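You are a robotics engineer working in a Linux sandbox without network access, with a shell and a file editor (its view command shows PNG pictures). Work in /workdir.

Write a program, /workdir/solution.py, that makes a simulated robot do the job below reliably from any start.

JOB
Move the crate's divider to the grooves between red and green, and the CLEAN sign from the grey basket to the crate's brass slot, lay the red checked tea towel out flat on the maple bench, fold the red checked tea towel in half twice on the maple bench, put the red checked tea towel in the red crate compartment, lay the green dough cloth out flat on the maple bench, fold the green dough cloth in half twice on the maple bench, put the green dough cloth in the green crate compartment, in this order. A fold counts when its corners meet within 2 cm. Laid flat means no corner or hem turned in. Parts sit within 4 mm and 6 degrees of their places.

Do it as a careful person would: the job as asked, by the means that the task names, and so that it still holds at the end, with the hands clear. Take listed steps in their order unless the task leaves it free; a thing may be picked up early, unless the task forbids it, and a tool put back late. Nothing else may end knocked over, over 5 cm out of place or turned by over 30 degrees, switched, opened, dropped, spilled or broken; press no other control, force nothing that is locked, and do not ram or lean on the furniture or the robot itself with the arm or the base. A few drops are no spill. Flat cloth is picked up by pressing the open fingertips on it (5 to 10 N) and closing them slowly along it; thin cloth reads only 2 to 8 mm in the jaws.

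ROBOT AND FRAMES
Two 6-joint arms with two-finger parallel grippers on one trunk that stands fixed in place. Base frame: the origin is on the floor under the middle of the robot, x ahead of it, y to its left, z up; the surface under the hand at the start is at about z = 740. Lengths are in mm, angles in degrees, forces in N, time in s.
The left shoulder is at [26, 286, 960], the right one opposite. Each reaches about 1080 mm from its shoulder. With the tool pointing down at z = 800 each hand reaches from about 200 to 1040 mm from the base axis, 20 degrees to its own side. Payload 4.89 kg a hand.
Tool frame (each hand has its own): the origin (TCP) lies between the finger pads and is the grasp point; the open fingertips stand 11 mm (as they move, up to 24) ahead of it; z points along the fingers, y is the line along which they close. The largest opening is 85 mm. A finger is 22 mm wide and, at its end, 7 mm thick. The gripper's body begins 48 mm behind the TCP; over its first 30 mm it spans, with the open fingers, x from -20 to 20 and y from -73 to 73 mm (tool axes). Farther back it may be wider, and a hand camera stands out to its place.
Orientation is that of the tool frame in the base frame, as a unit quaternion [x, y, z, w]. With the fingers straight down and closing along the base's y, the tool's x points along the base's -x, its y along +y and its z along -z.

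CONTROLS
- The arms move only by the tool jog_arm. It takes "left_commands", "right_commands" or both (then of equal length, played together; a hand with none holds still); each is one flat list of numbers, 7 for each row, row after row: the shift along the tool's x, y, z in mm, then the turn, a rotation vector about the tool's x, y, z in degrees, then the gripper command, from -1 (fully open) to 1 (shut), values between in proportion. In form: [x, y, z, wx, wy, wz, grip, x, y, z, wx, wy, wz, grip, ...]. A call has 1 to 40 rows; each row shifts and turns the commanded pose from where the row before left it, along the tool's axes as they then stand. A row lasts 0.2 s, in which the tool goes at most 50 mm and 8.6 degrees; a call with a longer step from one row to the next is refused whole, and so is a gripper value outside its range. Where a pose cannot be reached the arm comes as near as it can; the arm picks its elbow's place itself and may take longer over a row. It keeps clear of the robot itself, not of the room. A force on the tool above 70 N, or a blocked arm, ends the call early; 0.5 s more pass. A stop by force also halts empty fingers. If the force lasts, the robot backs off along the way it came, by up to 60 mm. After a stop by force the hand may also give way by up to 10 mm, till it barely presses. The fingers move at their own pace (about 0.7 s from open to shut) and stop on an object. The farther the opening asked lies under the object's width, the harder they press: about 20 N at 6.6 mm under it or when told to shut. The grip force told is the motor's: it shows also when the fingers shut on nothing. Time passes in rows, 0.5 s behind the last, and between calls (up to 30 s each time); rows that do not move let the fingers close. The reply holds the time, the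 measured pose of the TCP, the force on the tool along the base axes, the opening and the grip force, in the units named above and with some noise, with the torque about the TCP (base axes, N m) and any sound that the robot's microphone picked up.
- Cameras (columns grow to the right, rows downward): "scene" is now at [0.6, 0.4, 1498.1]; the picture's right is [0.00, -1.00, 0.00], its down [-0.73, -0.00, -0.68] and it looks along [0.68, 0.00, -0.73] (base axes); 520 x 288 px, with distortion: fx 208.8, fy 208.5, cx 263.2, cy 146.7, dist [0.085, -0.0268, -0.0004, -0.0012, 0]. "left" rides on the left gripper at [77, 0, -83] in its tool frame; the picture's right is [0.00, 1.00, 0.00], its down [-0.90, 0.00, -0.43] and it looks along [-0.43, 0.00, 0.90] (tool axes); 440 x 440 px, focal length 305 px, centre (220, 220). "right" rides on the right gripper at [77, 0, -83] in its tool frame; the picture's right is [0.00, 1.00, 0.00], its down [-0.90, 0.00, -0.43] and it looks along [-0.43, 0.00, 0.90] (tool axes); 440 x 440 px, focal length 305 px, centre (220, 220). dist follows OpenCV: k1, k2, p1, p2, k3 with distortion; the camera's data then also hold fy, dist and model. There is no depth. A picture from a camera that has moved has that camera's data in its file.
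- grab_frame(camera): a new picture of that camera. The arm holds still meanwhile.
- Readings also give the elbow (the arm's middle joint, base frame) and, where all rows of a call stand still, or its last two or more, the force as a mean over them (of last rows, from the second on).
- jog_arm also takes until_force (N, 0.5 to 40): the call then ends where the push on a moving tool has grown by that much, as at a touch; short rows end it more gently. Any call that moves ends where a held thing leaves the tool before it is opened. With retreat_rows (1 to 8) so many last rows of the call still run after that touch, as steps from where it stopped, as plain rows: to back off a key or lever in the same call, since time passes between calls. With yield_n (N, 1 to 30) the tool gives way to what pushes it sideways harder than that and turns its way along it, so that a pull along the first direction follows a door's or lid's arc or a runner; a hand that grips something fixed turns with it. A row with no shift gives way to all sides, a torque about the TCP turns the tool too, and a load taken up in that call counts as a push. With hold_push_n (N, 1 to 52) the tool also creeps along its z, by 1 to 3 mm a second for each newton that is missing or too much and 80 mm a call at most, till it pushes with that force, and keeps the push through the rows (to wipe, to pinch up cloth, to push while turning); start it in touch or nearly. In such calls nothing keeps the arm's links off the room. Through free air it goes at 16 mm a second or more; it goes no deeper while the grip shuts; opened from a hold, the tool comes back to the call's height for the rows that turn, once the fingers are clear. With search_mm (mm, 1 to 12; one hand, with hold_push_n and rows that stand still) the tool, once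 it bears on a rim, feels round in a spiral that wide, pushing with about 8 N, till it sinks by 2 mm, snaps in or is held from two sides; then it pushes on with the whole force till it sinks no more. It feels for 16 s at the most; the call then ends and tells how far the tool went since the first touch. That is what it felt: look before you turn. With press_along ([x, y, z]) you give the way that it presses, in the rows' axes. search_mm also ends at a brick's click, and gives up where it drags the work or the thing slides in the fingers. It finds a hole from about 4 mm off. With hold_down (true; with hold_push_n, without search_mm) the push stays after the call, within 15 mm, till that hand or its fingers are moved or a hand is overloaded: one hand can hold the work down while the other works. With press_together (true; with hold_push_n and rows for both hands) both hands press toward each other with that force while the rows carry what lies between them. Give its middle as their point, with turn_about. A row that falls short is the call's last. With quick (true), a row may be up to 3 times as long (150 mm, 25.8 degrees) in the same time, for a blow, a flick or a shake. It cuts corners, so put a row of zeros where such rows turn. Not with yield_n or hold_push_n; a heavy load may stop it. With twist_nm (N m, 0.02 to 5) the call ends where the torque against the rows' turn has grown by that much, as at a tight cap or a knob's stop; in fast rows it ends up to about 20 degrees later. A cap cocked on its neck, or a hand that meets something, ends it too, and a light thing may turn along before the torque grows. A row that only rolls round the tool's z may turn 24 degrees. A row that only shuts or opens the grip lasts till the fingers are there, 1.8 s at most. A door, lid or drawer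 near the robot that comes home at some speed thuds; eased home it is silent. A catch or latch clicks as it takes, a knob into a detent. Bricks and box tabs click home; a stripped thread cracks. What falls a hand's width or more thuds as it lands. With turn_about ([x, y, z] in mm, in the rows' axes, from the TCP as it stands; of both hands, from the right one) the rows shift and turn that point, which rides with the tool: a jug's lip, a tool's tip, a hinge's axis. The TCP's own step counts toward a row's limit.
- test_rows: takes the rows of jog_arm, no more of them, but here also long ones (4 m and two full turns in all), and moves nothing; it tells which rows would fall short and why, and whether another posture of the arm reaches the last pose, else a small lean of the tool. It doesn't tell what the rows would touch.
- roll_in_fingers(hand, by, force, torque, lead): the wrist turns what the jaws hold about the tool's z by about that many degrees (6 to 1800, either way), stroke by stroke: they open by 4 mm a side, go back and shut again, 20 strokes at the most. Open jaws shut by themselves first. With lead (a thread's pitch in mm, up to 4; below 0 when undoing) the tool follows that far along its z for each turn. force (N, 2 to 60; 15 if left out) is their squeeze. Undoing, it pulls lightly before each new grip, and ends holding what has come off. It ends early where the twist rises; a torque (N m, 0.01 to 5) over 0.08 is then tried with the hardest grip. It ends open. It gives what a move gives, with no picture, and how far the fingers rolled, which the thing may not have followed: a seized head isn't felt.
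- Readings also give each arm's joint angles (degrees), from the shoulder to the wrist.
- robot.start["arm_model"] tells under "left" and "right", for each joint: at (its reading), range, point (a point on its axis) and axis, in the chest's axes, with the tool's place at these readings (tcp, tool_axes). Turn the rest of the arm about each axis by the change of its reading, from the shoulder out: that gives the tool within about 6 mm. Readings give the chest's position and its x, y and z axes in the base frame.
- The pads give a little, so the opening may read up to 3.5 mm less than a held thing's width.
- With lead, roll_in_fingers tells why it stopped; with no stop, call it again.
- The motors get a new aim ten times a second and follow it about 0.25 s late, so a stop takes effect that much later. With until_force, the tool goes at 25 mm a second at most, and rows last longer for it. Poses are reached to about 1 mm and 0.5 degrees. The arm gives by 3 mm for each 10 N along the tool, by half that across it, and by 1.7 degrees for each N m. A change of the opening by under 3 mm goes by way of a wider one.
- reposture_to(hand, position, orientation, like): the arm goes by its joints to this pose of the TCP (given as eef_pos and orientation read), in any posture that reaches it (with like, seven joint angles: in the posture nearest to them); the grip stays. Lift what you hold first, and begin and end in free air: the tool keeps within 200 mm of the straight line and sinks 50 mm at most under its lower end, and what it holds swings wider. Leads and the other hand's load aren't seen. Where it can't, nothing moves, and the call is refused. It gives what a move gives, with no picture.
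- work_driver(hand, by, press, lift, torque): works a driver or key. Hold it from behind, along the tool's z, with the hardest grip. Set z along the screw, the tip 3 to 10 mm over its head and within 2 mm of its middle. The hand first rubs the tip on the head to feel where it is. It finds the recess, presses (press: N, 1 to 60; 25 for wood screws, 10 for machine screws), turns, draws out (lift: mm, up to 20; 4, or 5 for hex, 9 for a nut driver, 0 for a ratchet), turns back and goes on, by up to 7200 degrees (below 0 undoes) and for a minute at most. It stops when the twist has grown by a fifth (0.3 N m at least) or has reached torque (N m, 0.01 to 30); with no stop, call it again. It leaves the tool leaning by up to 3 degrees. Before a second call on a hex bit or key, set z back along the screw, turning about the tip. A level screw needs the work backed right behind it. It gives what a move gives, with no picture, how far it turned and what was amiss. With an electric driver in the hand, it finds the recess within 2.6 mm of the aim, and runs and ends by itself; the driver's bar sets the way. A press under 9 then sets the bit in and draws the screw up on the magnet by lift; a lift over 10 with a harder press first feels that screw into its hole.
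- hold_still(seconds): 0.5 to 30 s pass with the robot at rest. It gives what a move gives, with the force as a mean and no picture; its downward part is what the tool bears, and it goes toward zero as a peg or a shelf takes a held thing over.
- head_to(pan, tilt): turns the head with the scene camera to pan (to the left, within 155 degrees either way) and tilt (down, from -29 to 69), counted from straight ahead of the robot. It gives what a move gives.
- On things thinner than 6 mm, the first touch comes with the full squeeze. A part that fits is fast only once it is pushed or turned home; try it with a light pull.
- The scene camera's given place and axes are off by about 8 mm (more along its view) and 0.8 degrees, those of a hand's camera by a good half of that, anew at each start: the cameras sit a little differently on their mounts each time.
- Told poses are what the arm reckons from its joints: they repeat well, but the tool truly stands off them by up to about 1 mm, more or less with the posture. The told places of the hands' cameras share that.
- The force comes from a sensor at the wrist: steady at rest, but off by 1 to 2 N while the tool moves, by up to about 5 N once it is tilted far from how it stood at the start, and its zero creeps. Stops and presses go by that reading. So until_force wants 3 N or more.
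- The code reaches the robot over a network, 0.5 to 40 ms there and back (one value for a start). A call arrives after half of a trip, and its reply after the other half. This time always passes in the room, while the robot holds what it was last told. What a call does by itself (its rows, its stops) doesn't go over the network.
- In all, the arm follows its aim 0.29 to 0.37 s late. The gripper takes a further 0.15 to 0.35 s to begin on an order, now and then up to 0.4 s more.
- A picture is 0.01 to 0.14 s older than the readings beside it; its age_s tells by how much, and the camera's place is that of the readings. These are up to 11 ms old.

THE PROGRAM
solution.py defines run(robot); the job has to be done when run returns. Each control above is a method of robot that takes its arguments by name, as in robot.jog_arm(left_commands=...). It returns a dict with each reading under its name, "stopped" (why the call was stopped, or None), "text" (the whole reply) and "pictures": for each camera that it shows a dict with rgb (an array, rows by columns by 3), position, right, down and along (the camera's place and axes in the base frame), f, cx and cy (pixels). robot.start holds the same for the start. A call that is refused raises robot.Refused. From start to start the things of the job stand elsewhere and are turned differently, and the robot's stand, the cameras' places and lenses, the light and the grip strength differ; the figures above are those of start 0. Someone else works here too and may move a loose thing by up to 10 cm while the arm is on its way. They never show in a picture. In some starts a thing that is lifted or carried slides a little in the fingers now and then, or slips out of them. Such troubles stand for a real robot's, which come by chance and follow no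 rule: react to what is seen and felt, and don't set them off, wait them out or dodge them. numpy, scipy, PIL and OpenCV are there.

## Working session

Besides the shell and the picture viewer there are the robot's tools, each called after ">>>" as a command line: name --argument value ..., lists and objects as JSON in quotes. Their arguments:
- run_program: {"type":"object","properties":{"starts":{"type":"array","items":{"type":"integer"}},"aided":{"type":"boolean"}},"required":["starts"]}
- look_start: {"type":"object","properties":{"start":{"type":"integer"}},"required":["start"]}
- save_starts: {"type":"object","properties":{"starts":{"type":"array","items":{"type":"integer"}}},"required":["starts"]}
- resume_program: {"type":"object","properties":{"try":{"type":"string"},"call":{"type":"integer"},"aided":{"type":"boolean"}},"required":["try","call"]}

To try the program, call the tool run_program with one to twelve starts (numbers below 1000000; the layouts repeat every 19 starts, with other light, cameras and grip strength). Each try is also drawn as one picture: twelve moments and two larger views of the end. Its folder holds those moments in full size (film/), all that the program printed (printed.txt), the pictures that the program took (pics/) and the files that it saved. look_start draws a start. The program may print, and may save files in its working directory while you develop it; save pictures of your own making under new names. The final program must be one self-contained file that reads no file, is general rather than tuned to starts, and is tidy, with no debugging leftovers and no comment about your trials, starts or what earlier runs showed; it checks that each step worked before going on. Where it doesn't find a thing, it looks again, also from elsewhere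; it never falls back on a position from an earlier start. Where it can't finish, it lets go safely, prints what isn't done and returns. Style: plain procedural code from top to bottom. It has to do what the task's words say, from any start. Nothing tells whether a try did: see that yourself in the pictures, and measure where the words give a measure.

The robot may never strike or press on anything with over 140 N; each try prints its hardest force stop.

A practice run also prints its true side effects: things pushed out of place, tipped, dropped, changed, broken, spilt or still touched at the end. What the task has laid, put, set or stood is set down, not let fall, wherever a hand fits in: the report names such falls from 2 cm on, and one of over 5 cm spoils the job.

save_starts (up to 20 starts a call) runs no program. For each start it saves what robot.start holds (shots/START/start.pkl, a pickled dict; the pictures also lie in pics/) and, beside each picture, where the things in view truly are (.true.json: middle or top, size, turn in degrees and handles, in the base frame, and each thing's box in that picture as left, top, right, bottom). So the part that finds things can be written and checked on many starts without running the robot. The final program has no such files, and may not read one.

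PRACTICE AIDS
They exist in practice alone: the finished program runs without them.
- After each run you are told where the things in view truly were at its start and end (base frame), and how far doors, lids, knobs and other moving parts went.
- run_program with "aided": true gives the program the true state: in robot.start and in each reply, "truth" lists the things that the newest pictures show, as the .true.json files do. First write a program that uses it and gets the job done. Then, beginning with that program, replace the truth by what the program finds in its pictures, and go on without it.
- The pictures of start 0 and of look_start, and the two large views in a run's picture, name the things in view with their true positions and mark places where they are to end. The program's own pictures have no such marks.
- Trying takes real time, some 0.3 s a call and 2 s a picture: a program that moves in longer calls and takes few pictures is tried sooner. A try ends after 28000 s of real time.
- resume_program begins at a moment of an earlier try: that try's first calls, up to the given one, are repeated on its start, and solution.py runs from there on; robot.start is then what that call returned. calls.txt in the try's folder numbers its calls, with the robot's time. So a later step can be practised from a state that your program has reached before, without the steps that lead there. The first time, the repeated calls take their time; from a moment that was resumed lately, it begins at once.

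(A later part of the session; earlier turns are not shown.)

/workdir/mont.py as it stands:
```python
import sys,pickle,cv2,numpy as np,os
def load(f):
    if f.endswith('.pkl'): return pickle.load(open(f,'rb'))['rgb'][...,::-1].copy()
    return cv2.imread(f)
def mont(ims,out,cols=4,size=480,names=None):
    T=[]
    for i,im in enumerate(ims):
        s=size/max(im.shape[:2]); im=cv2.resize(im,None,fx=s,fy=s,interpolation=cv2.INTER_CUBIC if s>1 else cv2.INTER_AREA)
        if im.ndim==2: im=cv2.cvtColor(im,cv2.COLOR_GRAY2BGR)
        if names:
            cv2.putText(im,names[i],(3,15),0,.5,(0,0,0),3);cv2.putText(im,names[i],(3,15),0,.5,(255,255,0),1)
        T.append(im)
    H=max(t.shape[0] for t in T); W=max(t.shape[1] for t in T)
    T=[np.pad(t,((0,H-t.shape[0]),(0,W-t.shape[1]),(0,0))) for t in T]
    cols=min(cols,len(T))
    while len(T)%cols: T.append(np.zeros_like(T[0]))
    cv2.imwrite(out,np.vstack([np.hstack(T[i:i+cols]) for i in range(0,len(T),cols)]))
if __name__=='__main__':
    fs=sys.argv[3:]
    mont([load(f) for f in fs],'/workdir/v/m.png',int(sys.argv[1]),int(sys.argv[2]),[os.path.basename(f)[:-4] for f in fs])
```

View /workdir/v/m.png

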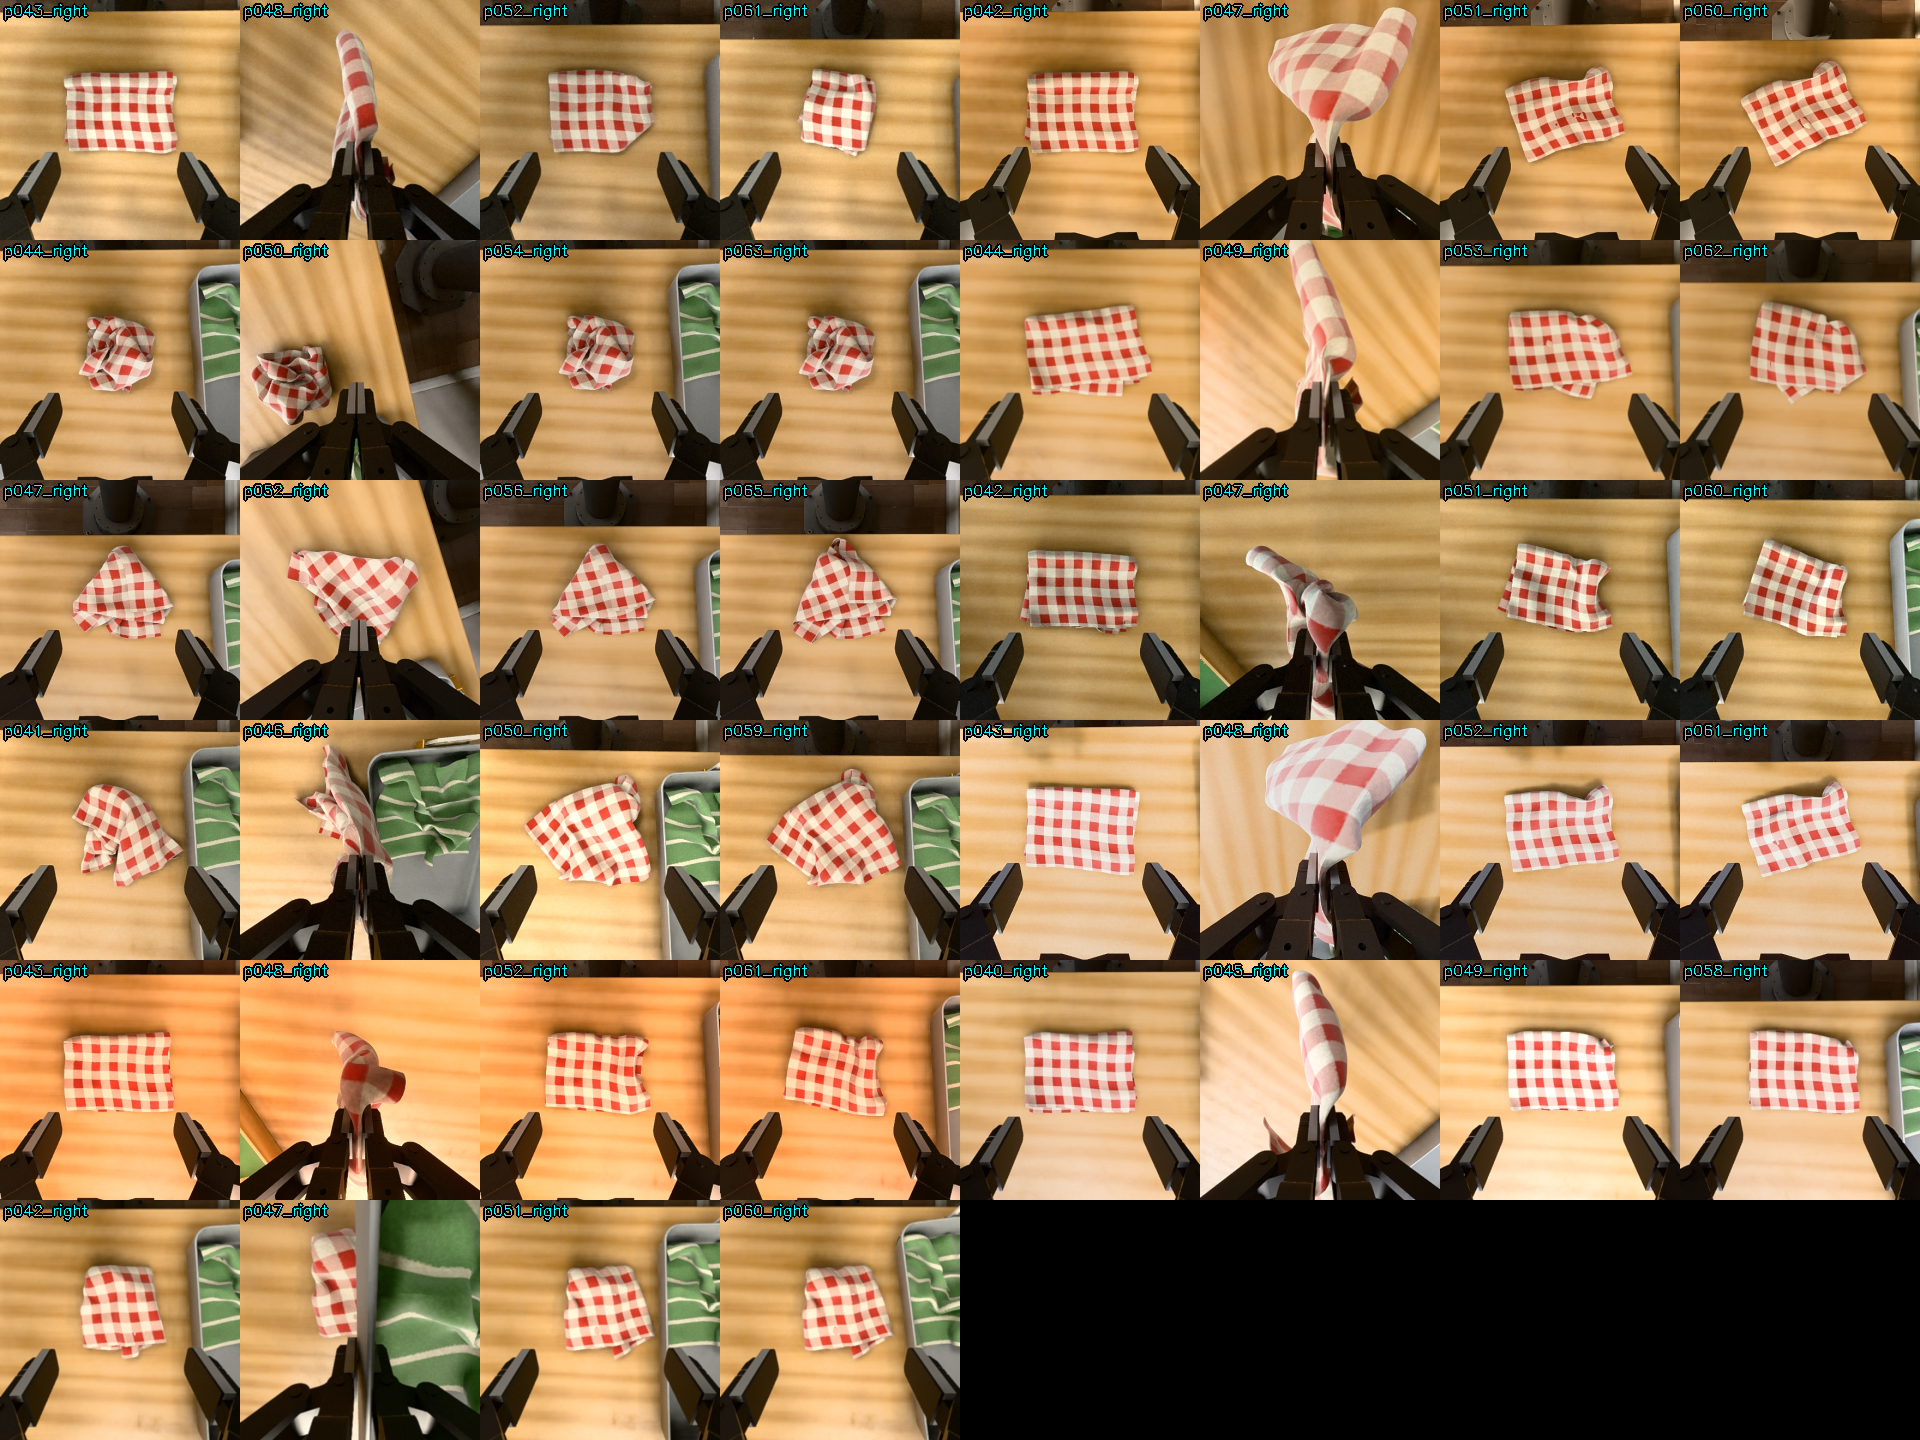

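```bash
cd /workdir; ls; cat mk.sh show.sh sum.sh
```

```text
exp
last.sh
lib.py
mk.sh
mont.py
off.py
pics
runs
shots
show.sh
solution.py
src
start0
sum.sh
v
#!/bin/bash
cd /workdir; cat src/*.py exp/dbg.py exp/c1.py exp/c2.py exp/c3.py exp/$1.py > solution.py
#!/bin/bash
cd /workdir; d=$(ls -d runs/*|tail -1); echo $d; date; cut -c1-190 $d/log.txt | grep -v ' pic '; ls $d/*.pkl | tail -n +${3:-2} | xargs python3 mont.py ${1:-5} ${2:-380}
#!/bin/bash
# sum.sh RUN "tail-N" "sed pattern" cols size
cd /workdir; date; S=$(ls -d runs/$1_* | sed 's/.*start//' | sort -n)
for s in $S; do grep -h '^V\|##\|force on\|blocked\|reach' runs/$1_start$s/log.txt | grep -v tall| cut -c1-60| tr '\n' ' '; echo; done
python3 mont.py ${4:-6} ${5:-320} $(for s in $S; do ls runs/$1_start$s/p*.pkl | tail -$2 | sed -n "$3"; done)
```

```bash
cd /workdir; cat src/a_motion.py src/b_vision.py exp/dbg.py lib.py
```

```text
"""Refit the linen crate (divider, CLEAN sign), then lay out, fold and stow two cloths."""
import itertools

import cv2
import numpy as np
from scipy import ndimage, optimize
from scipy.spatial.transform import Rotation

HANDS = ("left", "right")
UP = np.array([0.0, 0.0, 1.0])
OPEN = 85.0
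state = {}


# ---------------------------------------------------------------- geometry

def unit(v):
    return np.asarray(v, float) / max(np.linalg.norm(v), 1e-9)


def way(angle):
    """Level unit vector for a heading in degrees."""
    return np.array([np.cos(np.radians(angle)), np.sin(np.radians(angle))])


def heading(v):
    return float(np.degrees(np.arctan2(v[1], v[0])))


def wrap(angle):
    return (angle + 180.0) % 360.0 - 180.0


def across(v):
    return np.array([-v[1], v[0]])


def at(xy, z):
    return np.array([xy[0], xy[1], z], float)


def gap(a, b):
    return float(np.linalg.norm(np.subtract(a, b)))


def turn(vector):
    """Rotation matrix of a rotation vector in degrees."""
    return cv2.Rodrigues(np.radians(np.asarray(vector, float)))[0]


def turn_between(first, second):
    """Rotation vector in degrees, in the axes of the first orientation, that leads to the second."""
    return Rotation.from_matrix(first.T @ second).as_rotvec(degrees=True)


def tool(yaw=0.0, lean=0.0, toward=0.0):
    """Orientation of a hand whose camera faces `yaw` and whose fingers lean toward a heading."""
    tip = at(-across(way(toward)) * lean, 0)
    return turn(tip) @ turn(UP * yaw) @ np.diag([-1.0, 1.0, -1.0])


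# ---------------------------------------------------------------- the arms' reach

def measure_arm(model, chest):
    """Link lengths of one arm, from the model that the robot tells."""
    point, axis, tcp = np.array(model["point"]), np.array(model["axis"]), np.array(model["tcp"])

    def link(a, b):
        return np.linalg.norm(np.cross(b - a, axis[1]))

    wrist = point[5] + axis[5] * ((tcp - point[5]) @ axis[5])
    return {"base": point[0] + chest, "upper": link(point[1], point[3]), "fore": link(point[3], point[4]),
            "aside": (wrist - point[0]) @ axis[1], "wrist": link(point[4], wrist), "hand": gap(wrist, tcp)}


def posture(hand, position, orientation):
    """Elbow bend, wrist roll and the arm's joints in space for a pose; None if it is out of reach."""
    arm = state["arms"][hand]
    fingers = orientation[:, 2]
    wrist = position - arm["hand"] * fingers
    out = wrist - arm["base"]
    radius = np.hypot(out[0], out[1])
    if radius < abs(arm["aside"]) + 90:
        return None
    swing = heading(out) - np.degrees(np.arcsin(arm["aside"] / radius))
    ahead, side = at(way(swing), 0), at(way(swing + 90), 0)
    if abs(fingers @ side) > 0.93:
        return None
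    link = unit(np.cross(fingers, side))
    knuckle = wrist - arm["wrist"] * link - arm["aside"] * side
    span = knuckle - arm["base"]
    cosine = (span @ span - arm["upper"] ** 2 - arm["fore"] ** 2) / (2 * arm["upper"] * arm["fore"])
    if not -0.93 < cosine < 0.985:
        return None
    bend = np.arccos(cosine)
    rise = np.arctan2(span[2], span @ ahead) + np.arctan2(arm["fore"] * np.sin(bend),
                                                          arm["upper"] + arm["fore"] * cosine)
    elbow = arm["base"] + arm["upper"] * (np.cos(rise) * ahead + np.sin(rise) * UP)
    roll = np.degrees(np.arctan2(-orientation[:, 1] @ link, -orientation[:, 0] @ link))
    return {"bend": np.degrees(bend), "roll": roll,
            "joints": [elbow, knuckle, wrist - arm["wrist"] * link, wrist, position - 70 * fingers]}


# ---------------------------------------------------------------- moving

def pose(hand):
    reply = state["reply"]
    return np.array(reply[hand + "_eef_pos"], float), Rotation.from_quat(reply[hand + "_orientation"]).as_matrix()


def opening(hand):
    return state["reply"][hand + "_opening"]


def force(hand):
    return np.array(state["reply"][hand + "_wrist_force"], float)


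def grip_value(width):
    return float(np.clip(1 - 2 * width / OPEN, -1, 1))


def play(rows, **options):
    """Send rows for one or both hands, in as many calls as they need. Tells why it stopped, or None."""
    count = len(next(iter(rows.values())))
    for first in range(0, count, 40):
        commands = {hand + "_commands": [float(x) for row in some[first:first + 40] for x in row]
                    for hand, some in rows.items()}
        state["reply"] = state["robot"].jog_arm(**commands, **options)
        if state["reply"]["stopped"]:
            break
    return state["reply"]["stopped"]


def move(paths, speed=220.0, rest=0, **options):
    """Lead hands together through waypoints (position, orientation, opening); None keeps a value."""
    now = {hand: pose(hand) for hand in paths}
    rows = {hand: [] for hand in paths}
    for index in range(max(map(len, paths.values()))):
        legs, count = {}, 1
        for hand, path in paths.items():
            position, orientation, width = path[index] if index < len(path) else (None, None, None)
            here, facing = now[hand]
            position = here if position is None else position
            orientation = facing if orientation is None else orientation
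            spin = turn_between(facing, orientation)
            legs[hand] = (position - here, facing, spin)
            now[hand] = (position, orientation)
            if width is not None:
                state["width"][hand] = width
            count = max(count, int(np.ceil(max(gap(position, here) / (0.2 * speed), np.linalg.norm(spin) / 8.4))))
        for hand, (shift, facing, spin) in legs.items():
            for step in range(count):
                axes = facing @ turn(spin * step / count)
                rows[hand].append([*(axes.T @ shift / count), *(spin / count), grip_value(state["width"][hand])])
    for hand in paths:
        rows[hand] += [[0.0] * 6 + [grip_value(state["width"][hand])]] * rest
    return play(rows, **options)


def set_jaws(widths, steps=1, rest=2, **options):
    """Bring the fingers of hands that stand still to new openings, over a number of rows."""
    rows = {}
    for hand, width in widths.items():
        ramp = list(np.linspace(state["width"][hand], width, steps + 1)[1:]) + [width] * rest
        rows[hand] = [[0.0] * 6 + [grip_value(w)] for w in ramp]
        state["width"][hand] = width
    return play(rows, **options)


def wake(robot):
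    """Note what the robot tells of itself at the start."""
    start = robot.start
    state.clear()
    state.update(robot=robot, reply=start, width={hand: OPEN for hand in HANDS})
    state["arms"] = {hand: measure_arm(start["arm_model"][hand], np.array(start["chest position"]))
                     for hand in HANDS}



# ---------------------------------------------------------------- cameras

def lens(picture):
    matrix = np.array([[picture["f"], 0, picture["cx"]], [0, picture.get("fy", picture["f"]), picture["cy"]], [0, 0, 1]])
    return matrix, np.array(picture.get("dist", np.zeros(5)), float)


def axes_of(picture):
    return np.array([picture["right"], picture["down"], picture["along"]], float).T


def project(picture, points):
    """Pixels at which points of the base frame show; far outside the picture for those behind it."""
    seen = (np.asarray(points, float) - picture["position"]) @ axes_of(picture)
    matrix, (k1, k2, p1, p2, k3) = lens(picture)
    depth = np.maximum(seen[..., 2], 1e-3)
    x, y = seen[..., 0] / depth, seen[..., 1] / depth
    r = np.minimum(x * x + y * y, 2.6)
    swell = 1 + r * (k1 + r * (k2 + r * k3))
    x, y = x * swell + 2 * p1 * x * y + p2 * (r + 2 * x * x), y * swell + p1 * (r + 2 * y * y) + 2 * p2 * x * y
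    pixels = np.stack([x * matrix[0, 0] + matrix[0, 2], y * matrix[1, 1] + matrix[1, 2]], axis=-1) - 0.5
    return np.where(seen[..., 2:] > 1, np.clip(pixels, -1e4, 1e4), -1e4)


def rays(picture, pixels):
    flat = cv2.undistortPoints(np.reshape(np.asarray(pixels, float) + 0.5, (-1, 1, 2)), *lens(picture))[:, 0]
    return np.column_stack([flat, np.ones(len(flat))]) @ axes_of(picture).T


def on_level(picture, pixels, z):
    """Places (x, y) at height z that show at these pixels."""
    out = rays(picture, pixels)
    return np.array(picture["position"][:2]) + out[:, :2] * (z - picture["position"][2]) / np.minimum(out[:, 2:], -1e-3)


def sample(picture, points, image=None):
    """Values of the picture, or of an image made from it, at a table of points; zero outside."""
    pixels = project(picture, points).astype(np.float32)
    return cv2.remap(picture["rgb"] if image is None else image, pixels[..., 0], pixels[..., 1], cv2.INTER_LINEAR)


def grid(middle, reach, z, step):
    """Square table of level points; its rows run along x and its columns along y."""
    offsets = np.arange(-reach, reach + step / 2, step)
    x, y = np.meshgrid(middle[0] + offsets, middle[1] + offsets, indexing="ij")
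    return np.stack([x, y, np.full_like(x, z)], axis=-1)

# ---- development aids
import time, pickle, os, sys
ARM_MODEL={'left': {'at': [14.47, 18.26, 0.0, 79.54, 97.82, 89.97, 14.44], 'range': [[-170.0, 170.0], [-95.0, 112.0], [0.0, 0.0], [2.0, 164.0], [-66.0, 273.0], [-170.0, 170.0], [-175.0, 175.0]], 'point': [[60.0, 420.0, 0.0], [25.5, 286.4, 0.0], [25.5, 286.4, 0.0], [187.2, 380.0, 403.6], [563.2, 282.9, 350.4], [531.5, 160.0, 350.4], [628.4, 134.9, 250.5]], 'axis': [[0.0, 0.0, -1.0], [0.2498, 0.9683, 0.0], [0.0, 0.0, 0.0], [0.2498, 0.9683, 0.0], [-0.2498, -0.9683, 0.0], [0.9683, -0.2498, 0.0005], [-0.0003, 0.0007, 1.0]], 'slides': [False, False, False, False, False, False, False], 'tcp': [628.4, 134.8, 108.4], 'tool_axes': [[-1.0, 0.0005, -0.0003], [0.0005, 1.0, -0.0007], [0.0003, -0.0007, -1.0]]}, 'right': {'at': [-4.58, -6.0, 0.0, 110.67, 104.7, 89.98, -4.6], 'range': [[-170.0, 170.0], [-95.0, 112.0], [0.0, 0.0], [2.0, 164.0], [-66.0, 273.0], [-170.0, 170.0], [-175.0, 175.0]], 'point': [[60.0, -420.0, 0.0], [71.0, -282.4, 0.0], [71.0, -282.4, 0.0], [16.3, -409.5, 422.7], [394.3, -439.8, 323.4], [404.4, -313.2, 323.4], [504.1, -321.1, 223.4]], 'axis': [[0.0, 0.0, 1.0], [0.0798, 0.9968, 0.0], [0.0, 0.0, 0.0], [0.0798, 0.9968, 0.0], [-0.0798, -0.9968, 0.0], [-0.9968, 0.0798, -0.0004], [0.0004, 0.0002, -1.0]], 'slides': [False, False, False, False, False, False, False], 'tcp': [504.2, -321.1, 81.4], 'tool_axes': [[-1.0, -0.0004, -0.0004], [-0.0004, 1.0, 0.0002], [0.0004, 0.0002, -1.0]]}}
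D={'n':0,'calls':0,'truth':{},'t0':time.time(),'verbose':True}
np.set_printoptions(precision=1,suppress=True,linewidth=200)
class Spy:
    def __init__(s,r):
        s.r=r; s.start=dict(r.start); s.Refused=r.Refused
        s.start.setdefault('arm_model',ARM_MODEL); s.keep(s.start)
        if 'left_eef_pos' not in s.start: s.start.update({k:v for k,v in s.hold_still(seconds=0.5).items() if k!='pictures'})
    def keep(s,o):
        for t in o.get('truth') or []: D['truth'][t['name']]=t
    def __getattr__(s,n):
        def f(**k):
            t0=time.time(); o=getattr(s.r,n)(**k); s.keep(o); D['calls']+=1
            if n=='grab_frame':
                c=k['camera']; p=dict(o['pictures'][c]); p['truth']=o.get('truth'); p['cam']=c
                p['poses']={h:pose(h) for h in HANDS}; p['open']={h:opening(h) for h in HANDS}
                p['state']={a:b for a,b in state.items() if a not in('robot','reply')}
                p['who']=[sys._getframe(i).f_code.co_name for i in (1,2,3)]
                pickle.dump(p,open('p%03d_%s.pkl'%(D['calls'],c),'wb'))
                if D['verbose']: print('  #%d pic %s'%(D['calls'],c))
            elif n=='jog_arm' and (D['verbose'] or o['stopped']):
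                hs=[h for h in HANDS if h+'_commands' in k]
                extra={a:b for a,b in o.items() if not a.startswith(('left_','right_','chest','head','left joints','right joints')) and a not in('text','truth','pictures','clock','stopped')}
                print('  #%d jog %dr %.0fs t=%.0f'%(D['calls'],len(k[hs[0]+'_commands'])//7,time.time()-t0,o['clock']),*['%s %s F%s o%s g%s'%(h[0],o[h+'_eef_pos'],o[h+'_wrist_force'],o[h+'_opening'],o[h+'_gripper_force']) for h in hs],(o['stopped'] or '')[:70],[a[:50] for a in extra if not a.startswith('stopped')] or '')
            return o
        return f
def dwake(robot):
    robot=Spy(robot); wake(robot)
    for h in HANDS: state['width'][h]=0.0 if robot.start[h+'_gripper_force']>3 else min(85,robot.start[h+'_opening'])
    return robot
def T(n):
    return [v for k,v in D['truth'].items() if n in k][0]
def snap(c): return state['robot'].grab_frame(camera=c)['pictures'][c]
def tell(n):
    if D['truth']: print('  TRUTH',{k:v for k,v in T(n).items() if k not in('box','corners')})
def variant():
    return int(np.argmin([gap(p,state['robot'].start['left_eef_pos']) for p in [[628.4, 134.8, 1068.5], [600.3, 233.2, 1030.5], [543.5, 136.8, 1027.5], [630.9, 188.4, 1074.5], [628.2, 204.2, 1002.9], [554.3, 215.7, 988.9], [530.4, 179.8, 995.0], [544.7, 133.7, 1014.6], [544.3, 133.6, 1072.3], [628.3, 208.9, 1020.6], [627.1, 226.9, 1059.6], [540.0, 151.4, 1050.5]]]))
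import builtins, json
def print(*a,**k):
    with open('log.txt','a') as f: builtins.print(*a,file=f)
def rec(**k):
    with open('rec.jsonl','a') as f: f.write(json.dumps(k,default=lambda x:np.asarray(x).tolist())+'\n')
import glob,pickle,sys,json,os
for f in sorted(glob.glob('/workdir/src/*.py')): exec(compile(open(f).read(),f,'exec'))
from mont import mont
np.set_printoptions(precision=1,suppress=True,linewidth=200)
def P(f): return pickle.load(open(f,'rb'))
def ortho(p,mid,reach,z=745,step=.5,lines=50):
    G=grid(mid,reach,z,step); im=sample(p,G)[::-1,::-1,::-1].copy()
    def px(q): return (int((mid[1]+reach-q[1])/step),int((mid[0]+reach-q[0])/step))
    if lines:
      for v in range(-1000,1300,lines):
        if abs(v-mid[0])<reach: y=px((v,0))[1]; cv2.line(im,(0,y),(9999,y),(255,255,0),1); cv2.putText(im,str(v),(2,y-2),0,.45,(0,0,0),1)
        if abs(v-mid[1])<reach: x=px((0,v))[0]; cv2.line(im,(x,0),(x,9999),(255,255,0),1); cv2.putText(im,str(v),(x+2,32),0,.45,(0,0,0),1)
    for t in p.get('truth') or []:
        for i,c in enumerate(t.get('own_corners',[])): cv2.circle(im,px(c),4,(255,0,0),2); cv2.putText(im,str(i),px(c),0,.6,(255,0,0),2)
    return im,px
def marked(p,gamma=.7,s=2):
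    im=cv2.resize((255*(p['rgb'][...,::-1]/255.)**gamma).astype(np.uint8),None,fx=s,fy=s,interpolation=cv2.INTER_CUBIC)
    for t in p.get('truth') or []:
        for i,c in enumerate(t.get('own_corners',[])): q=tuple(((project(p,c)+.5)*s).astype(int).tolist()); cv2.circle(im,q,3,(255,0,0),1); cv2.putText(im,str(i),q,0,.5,(255,0,0),1)
    return im
```

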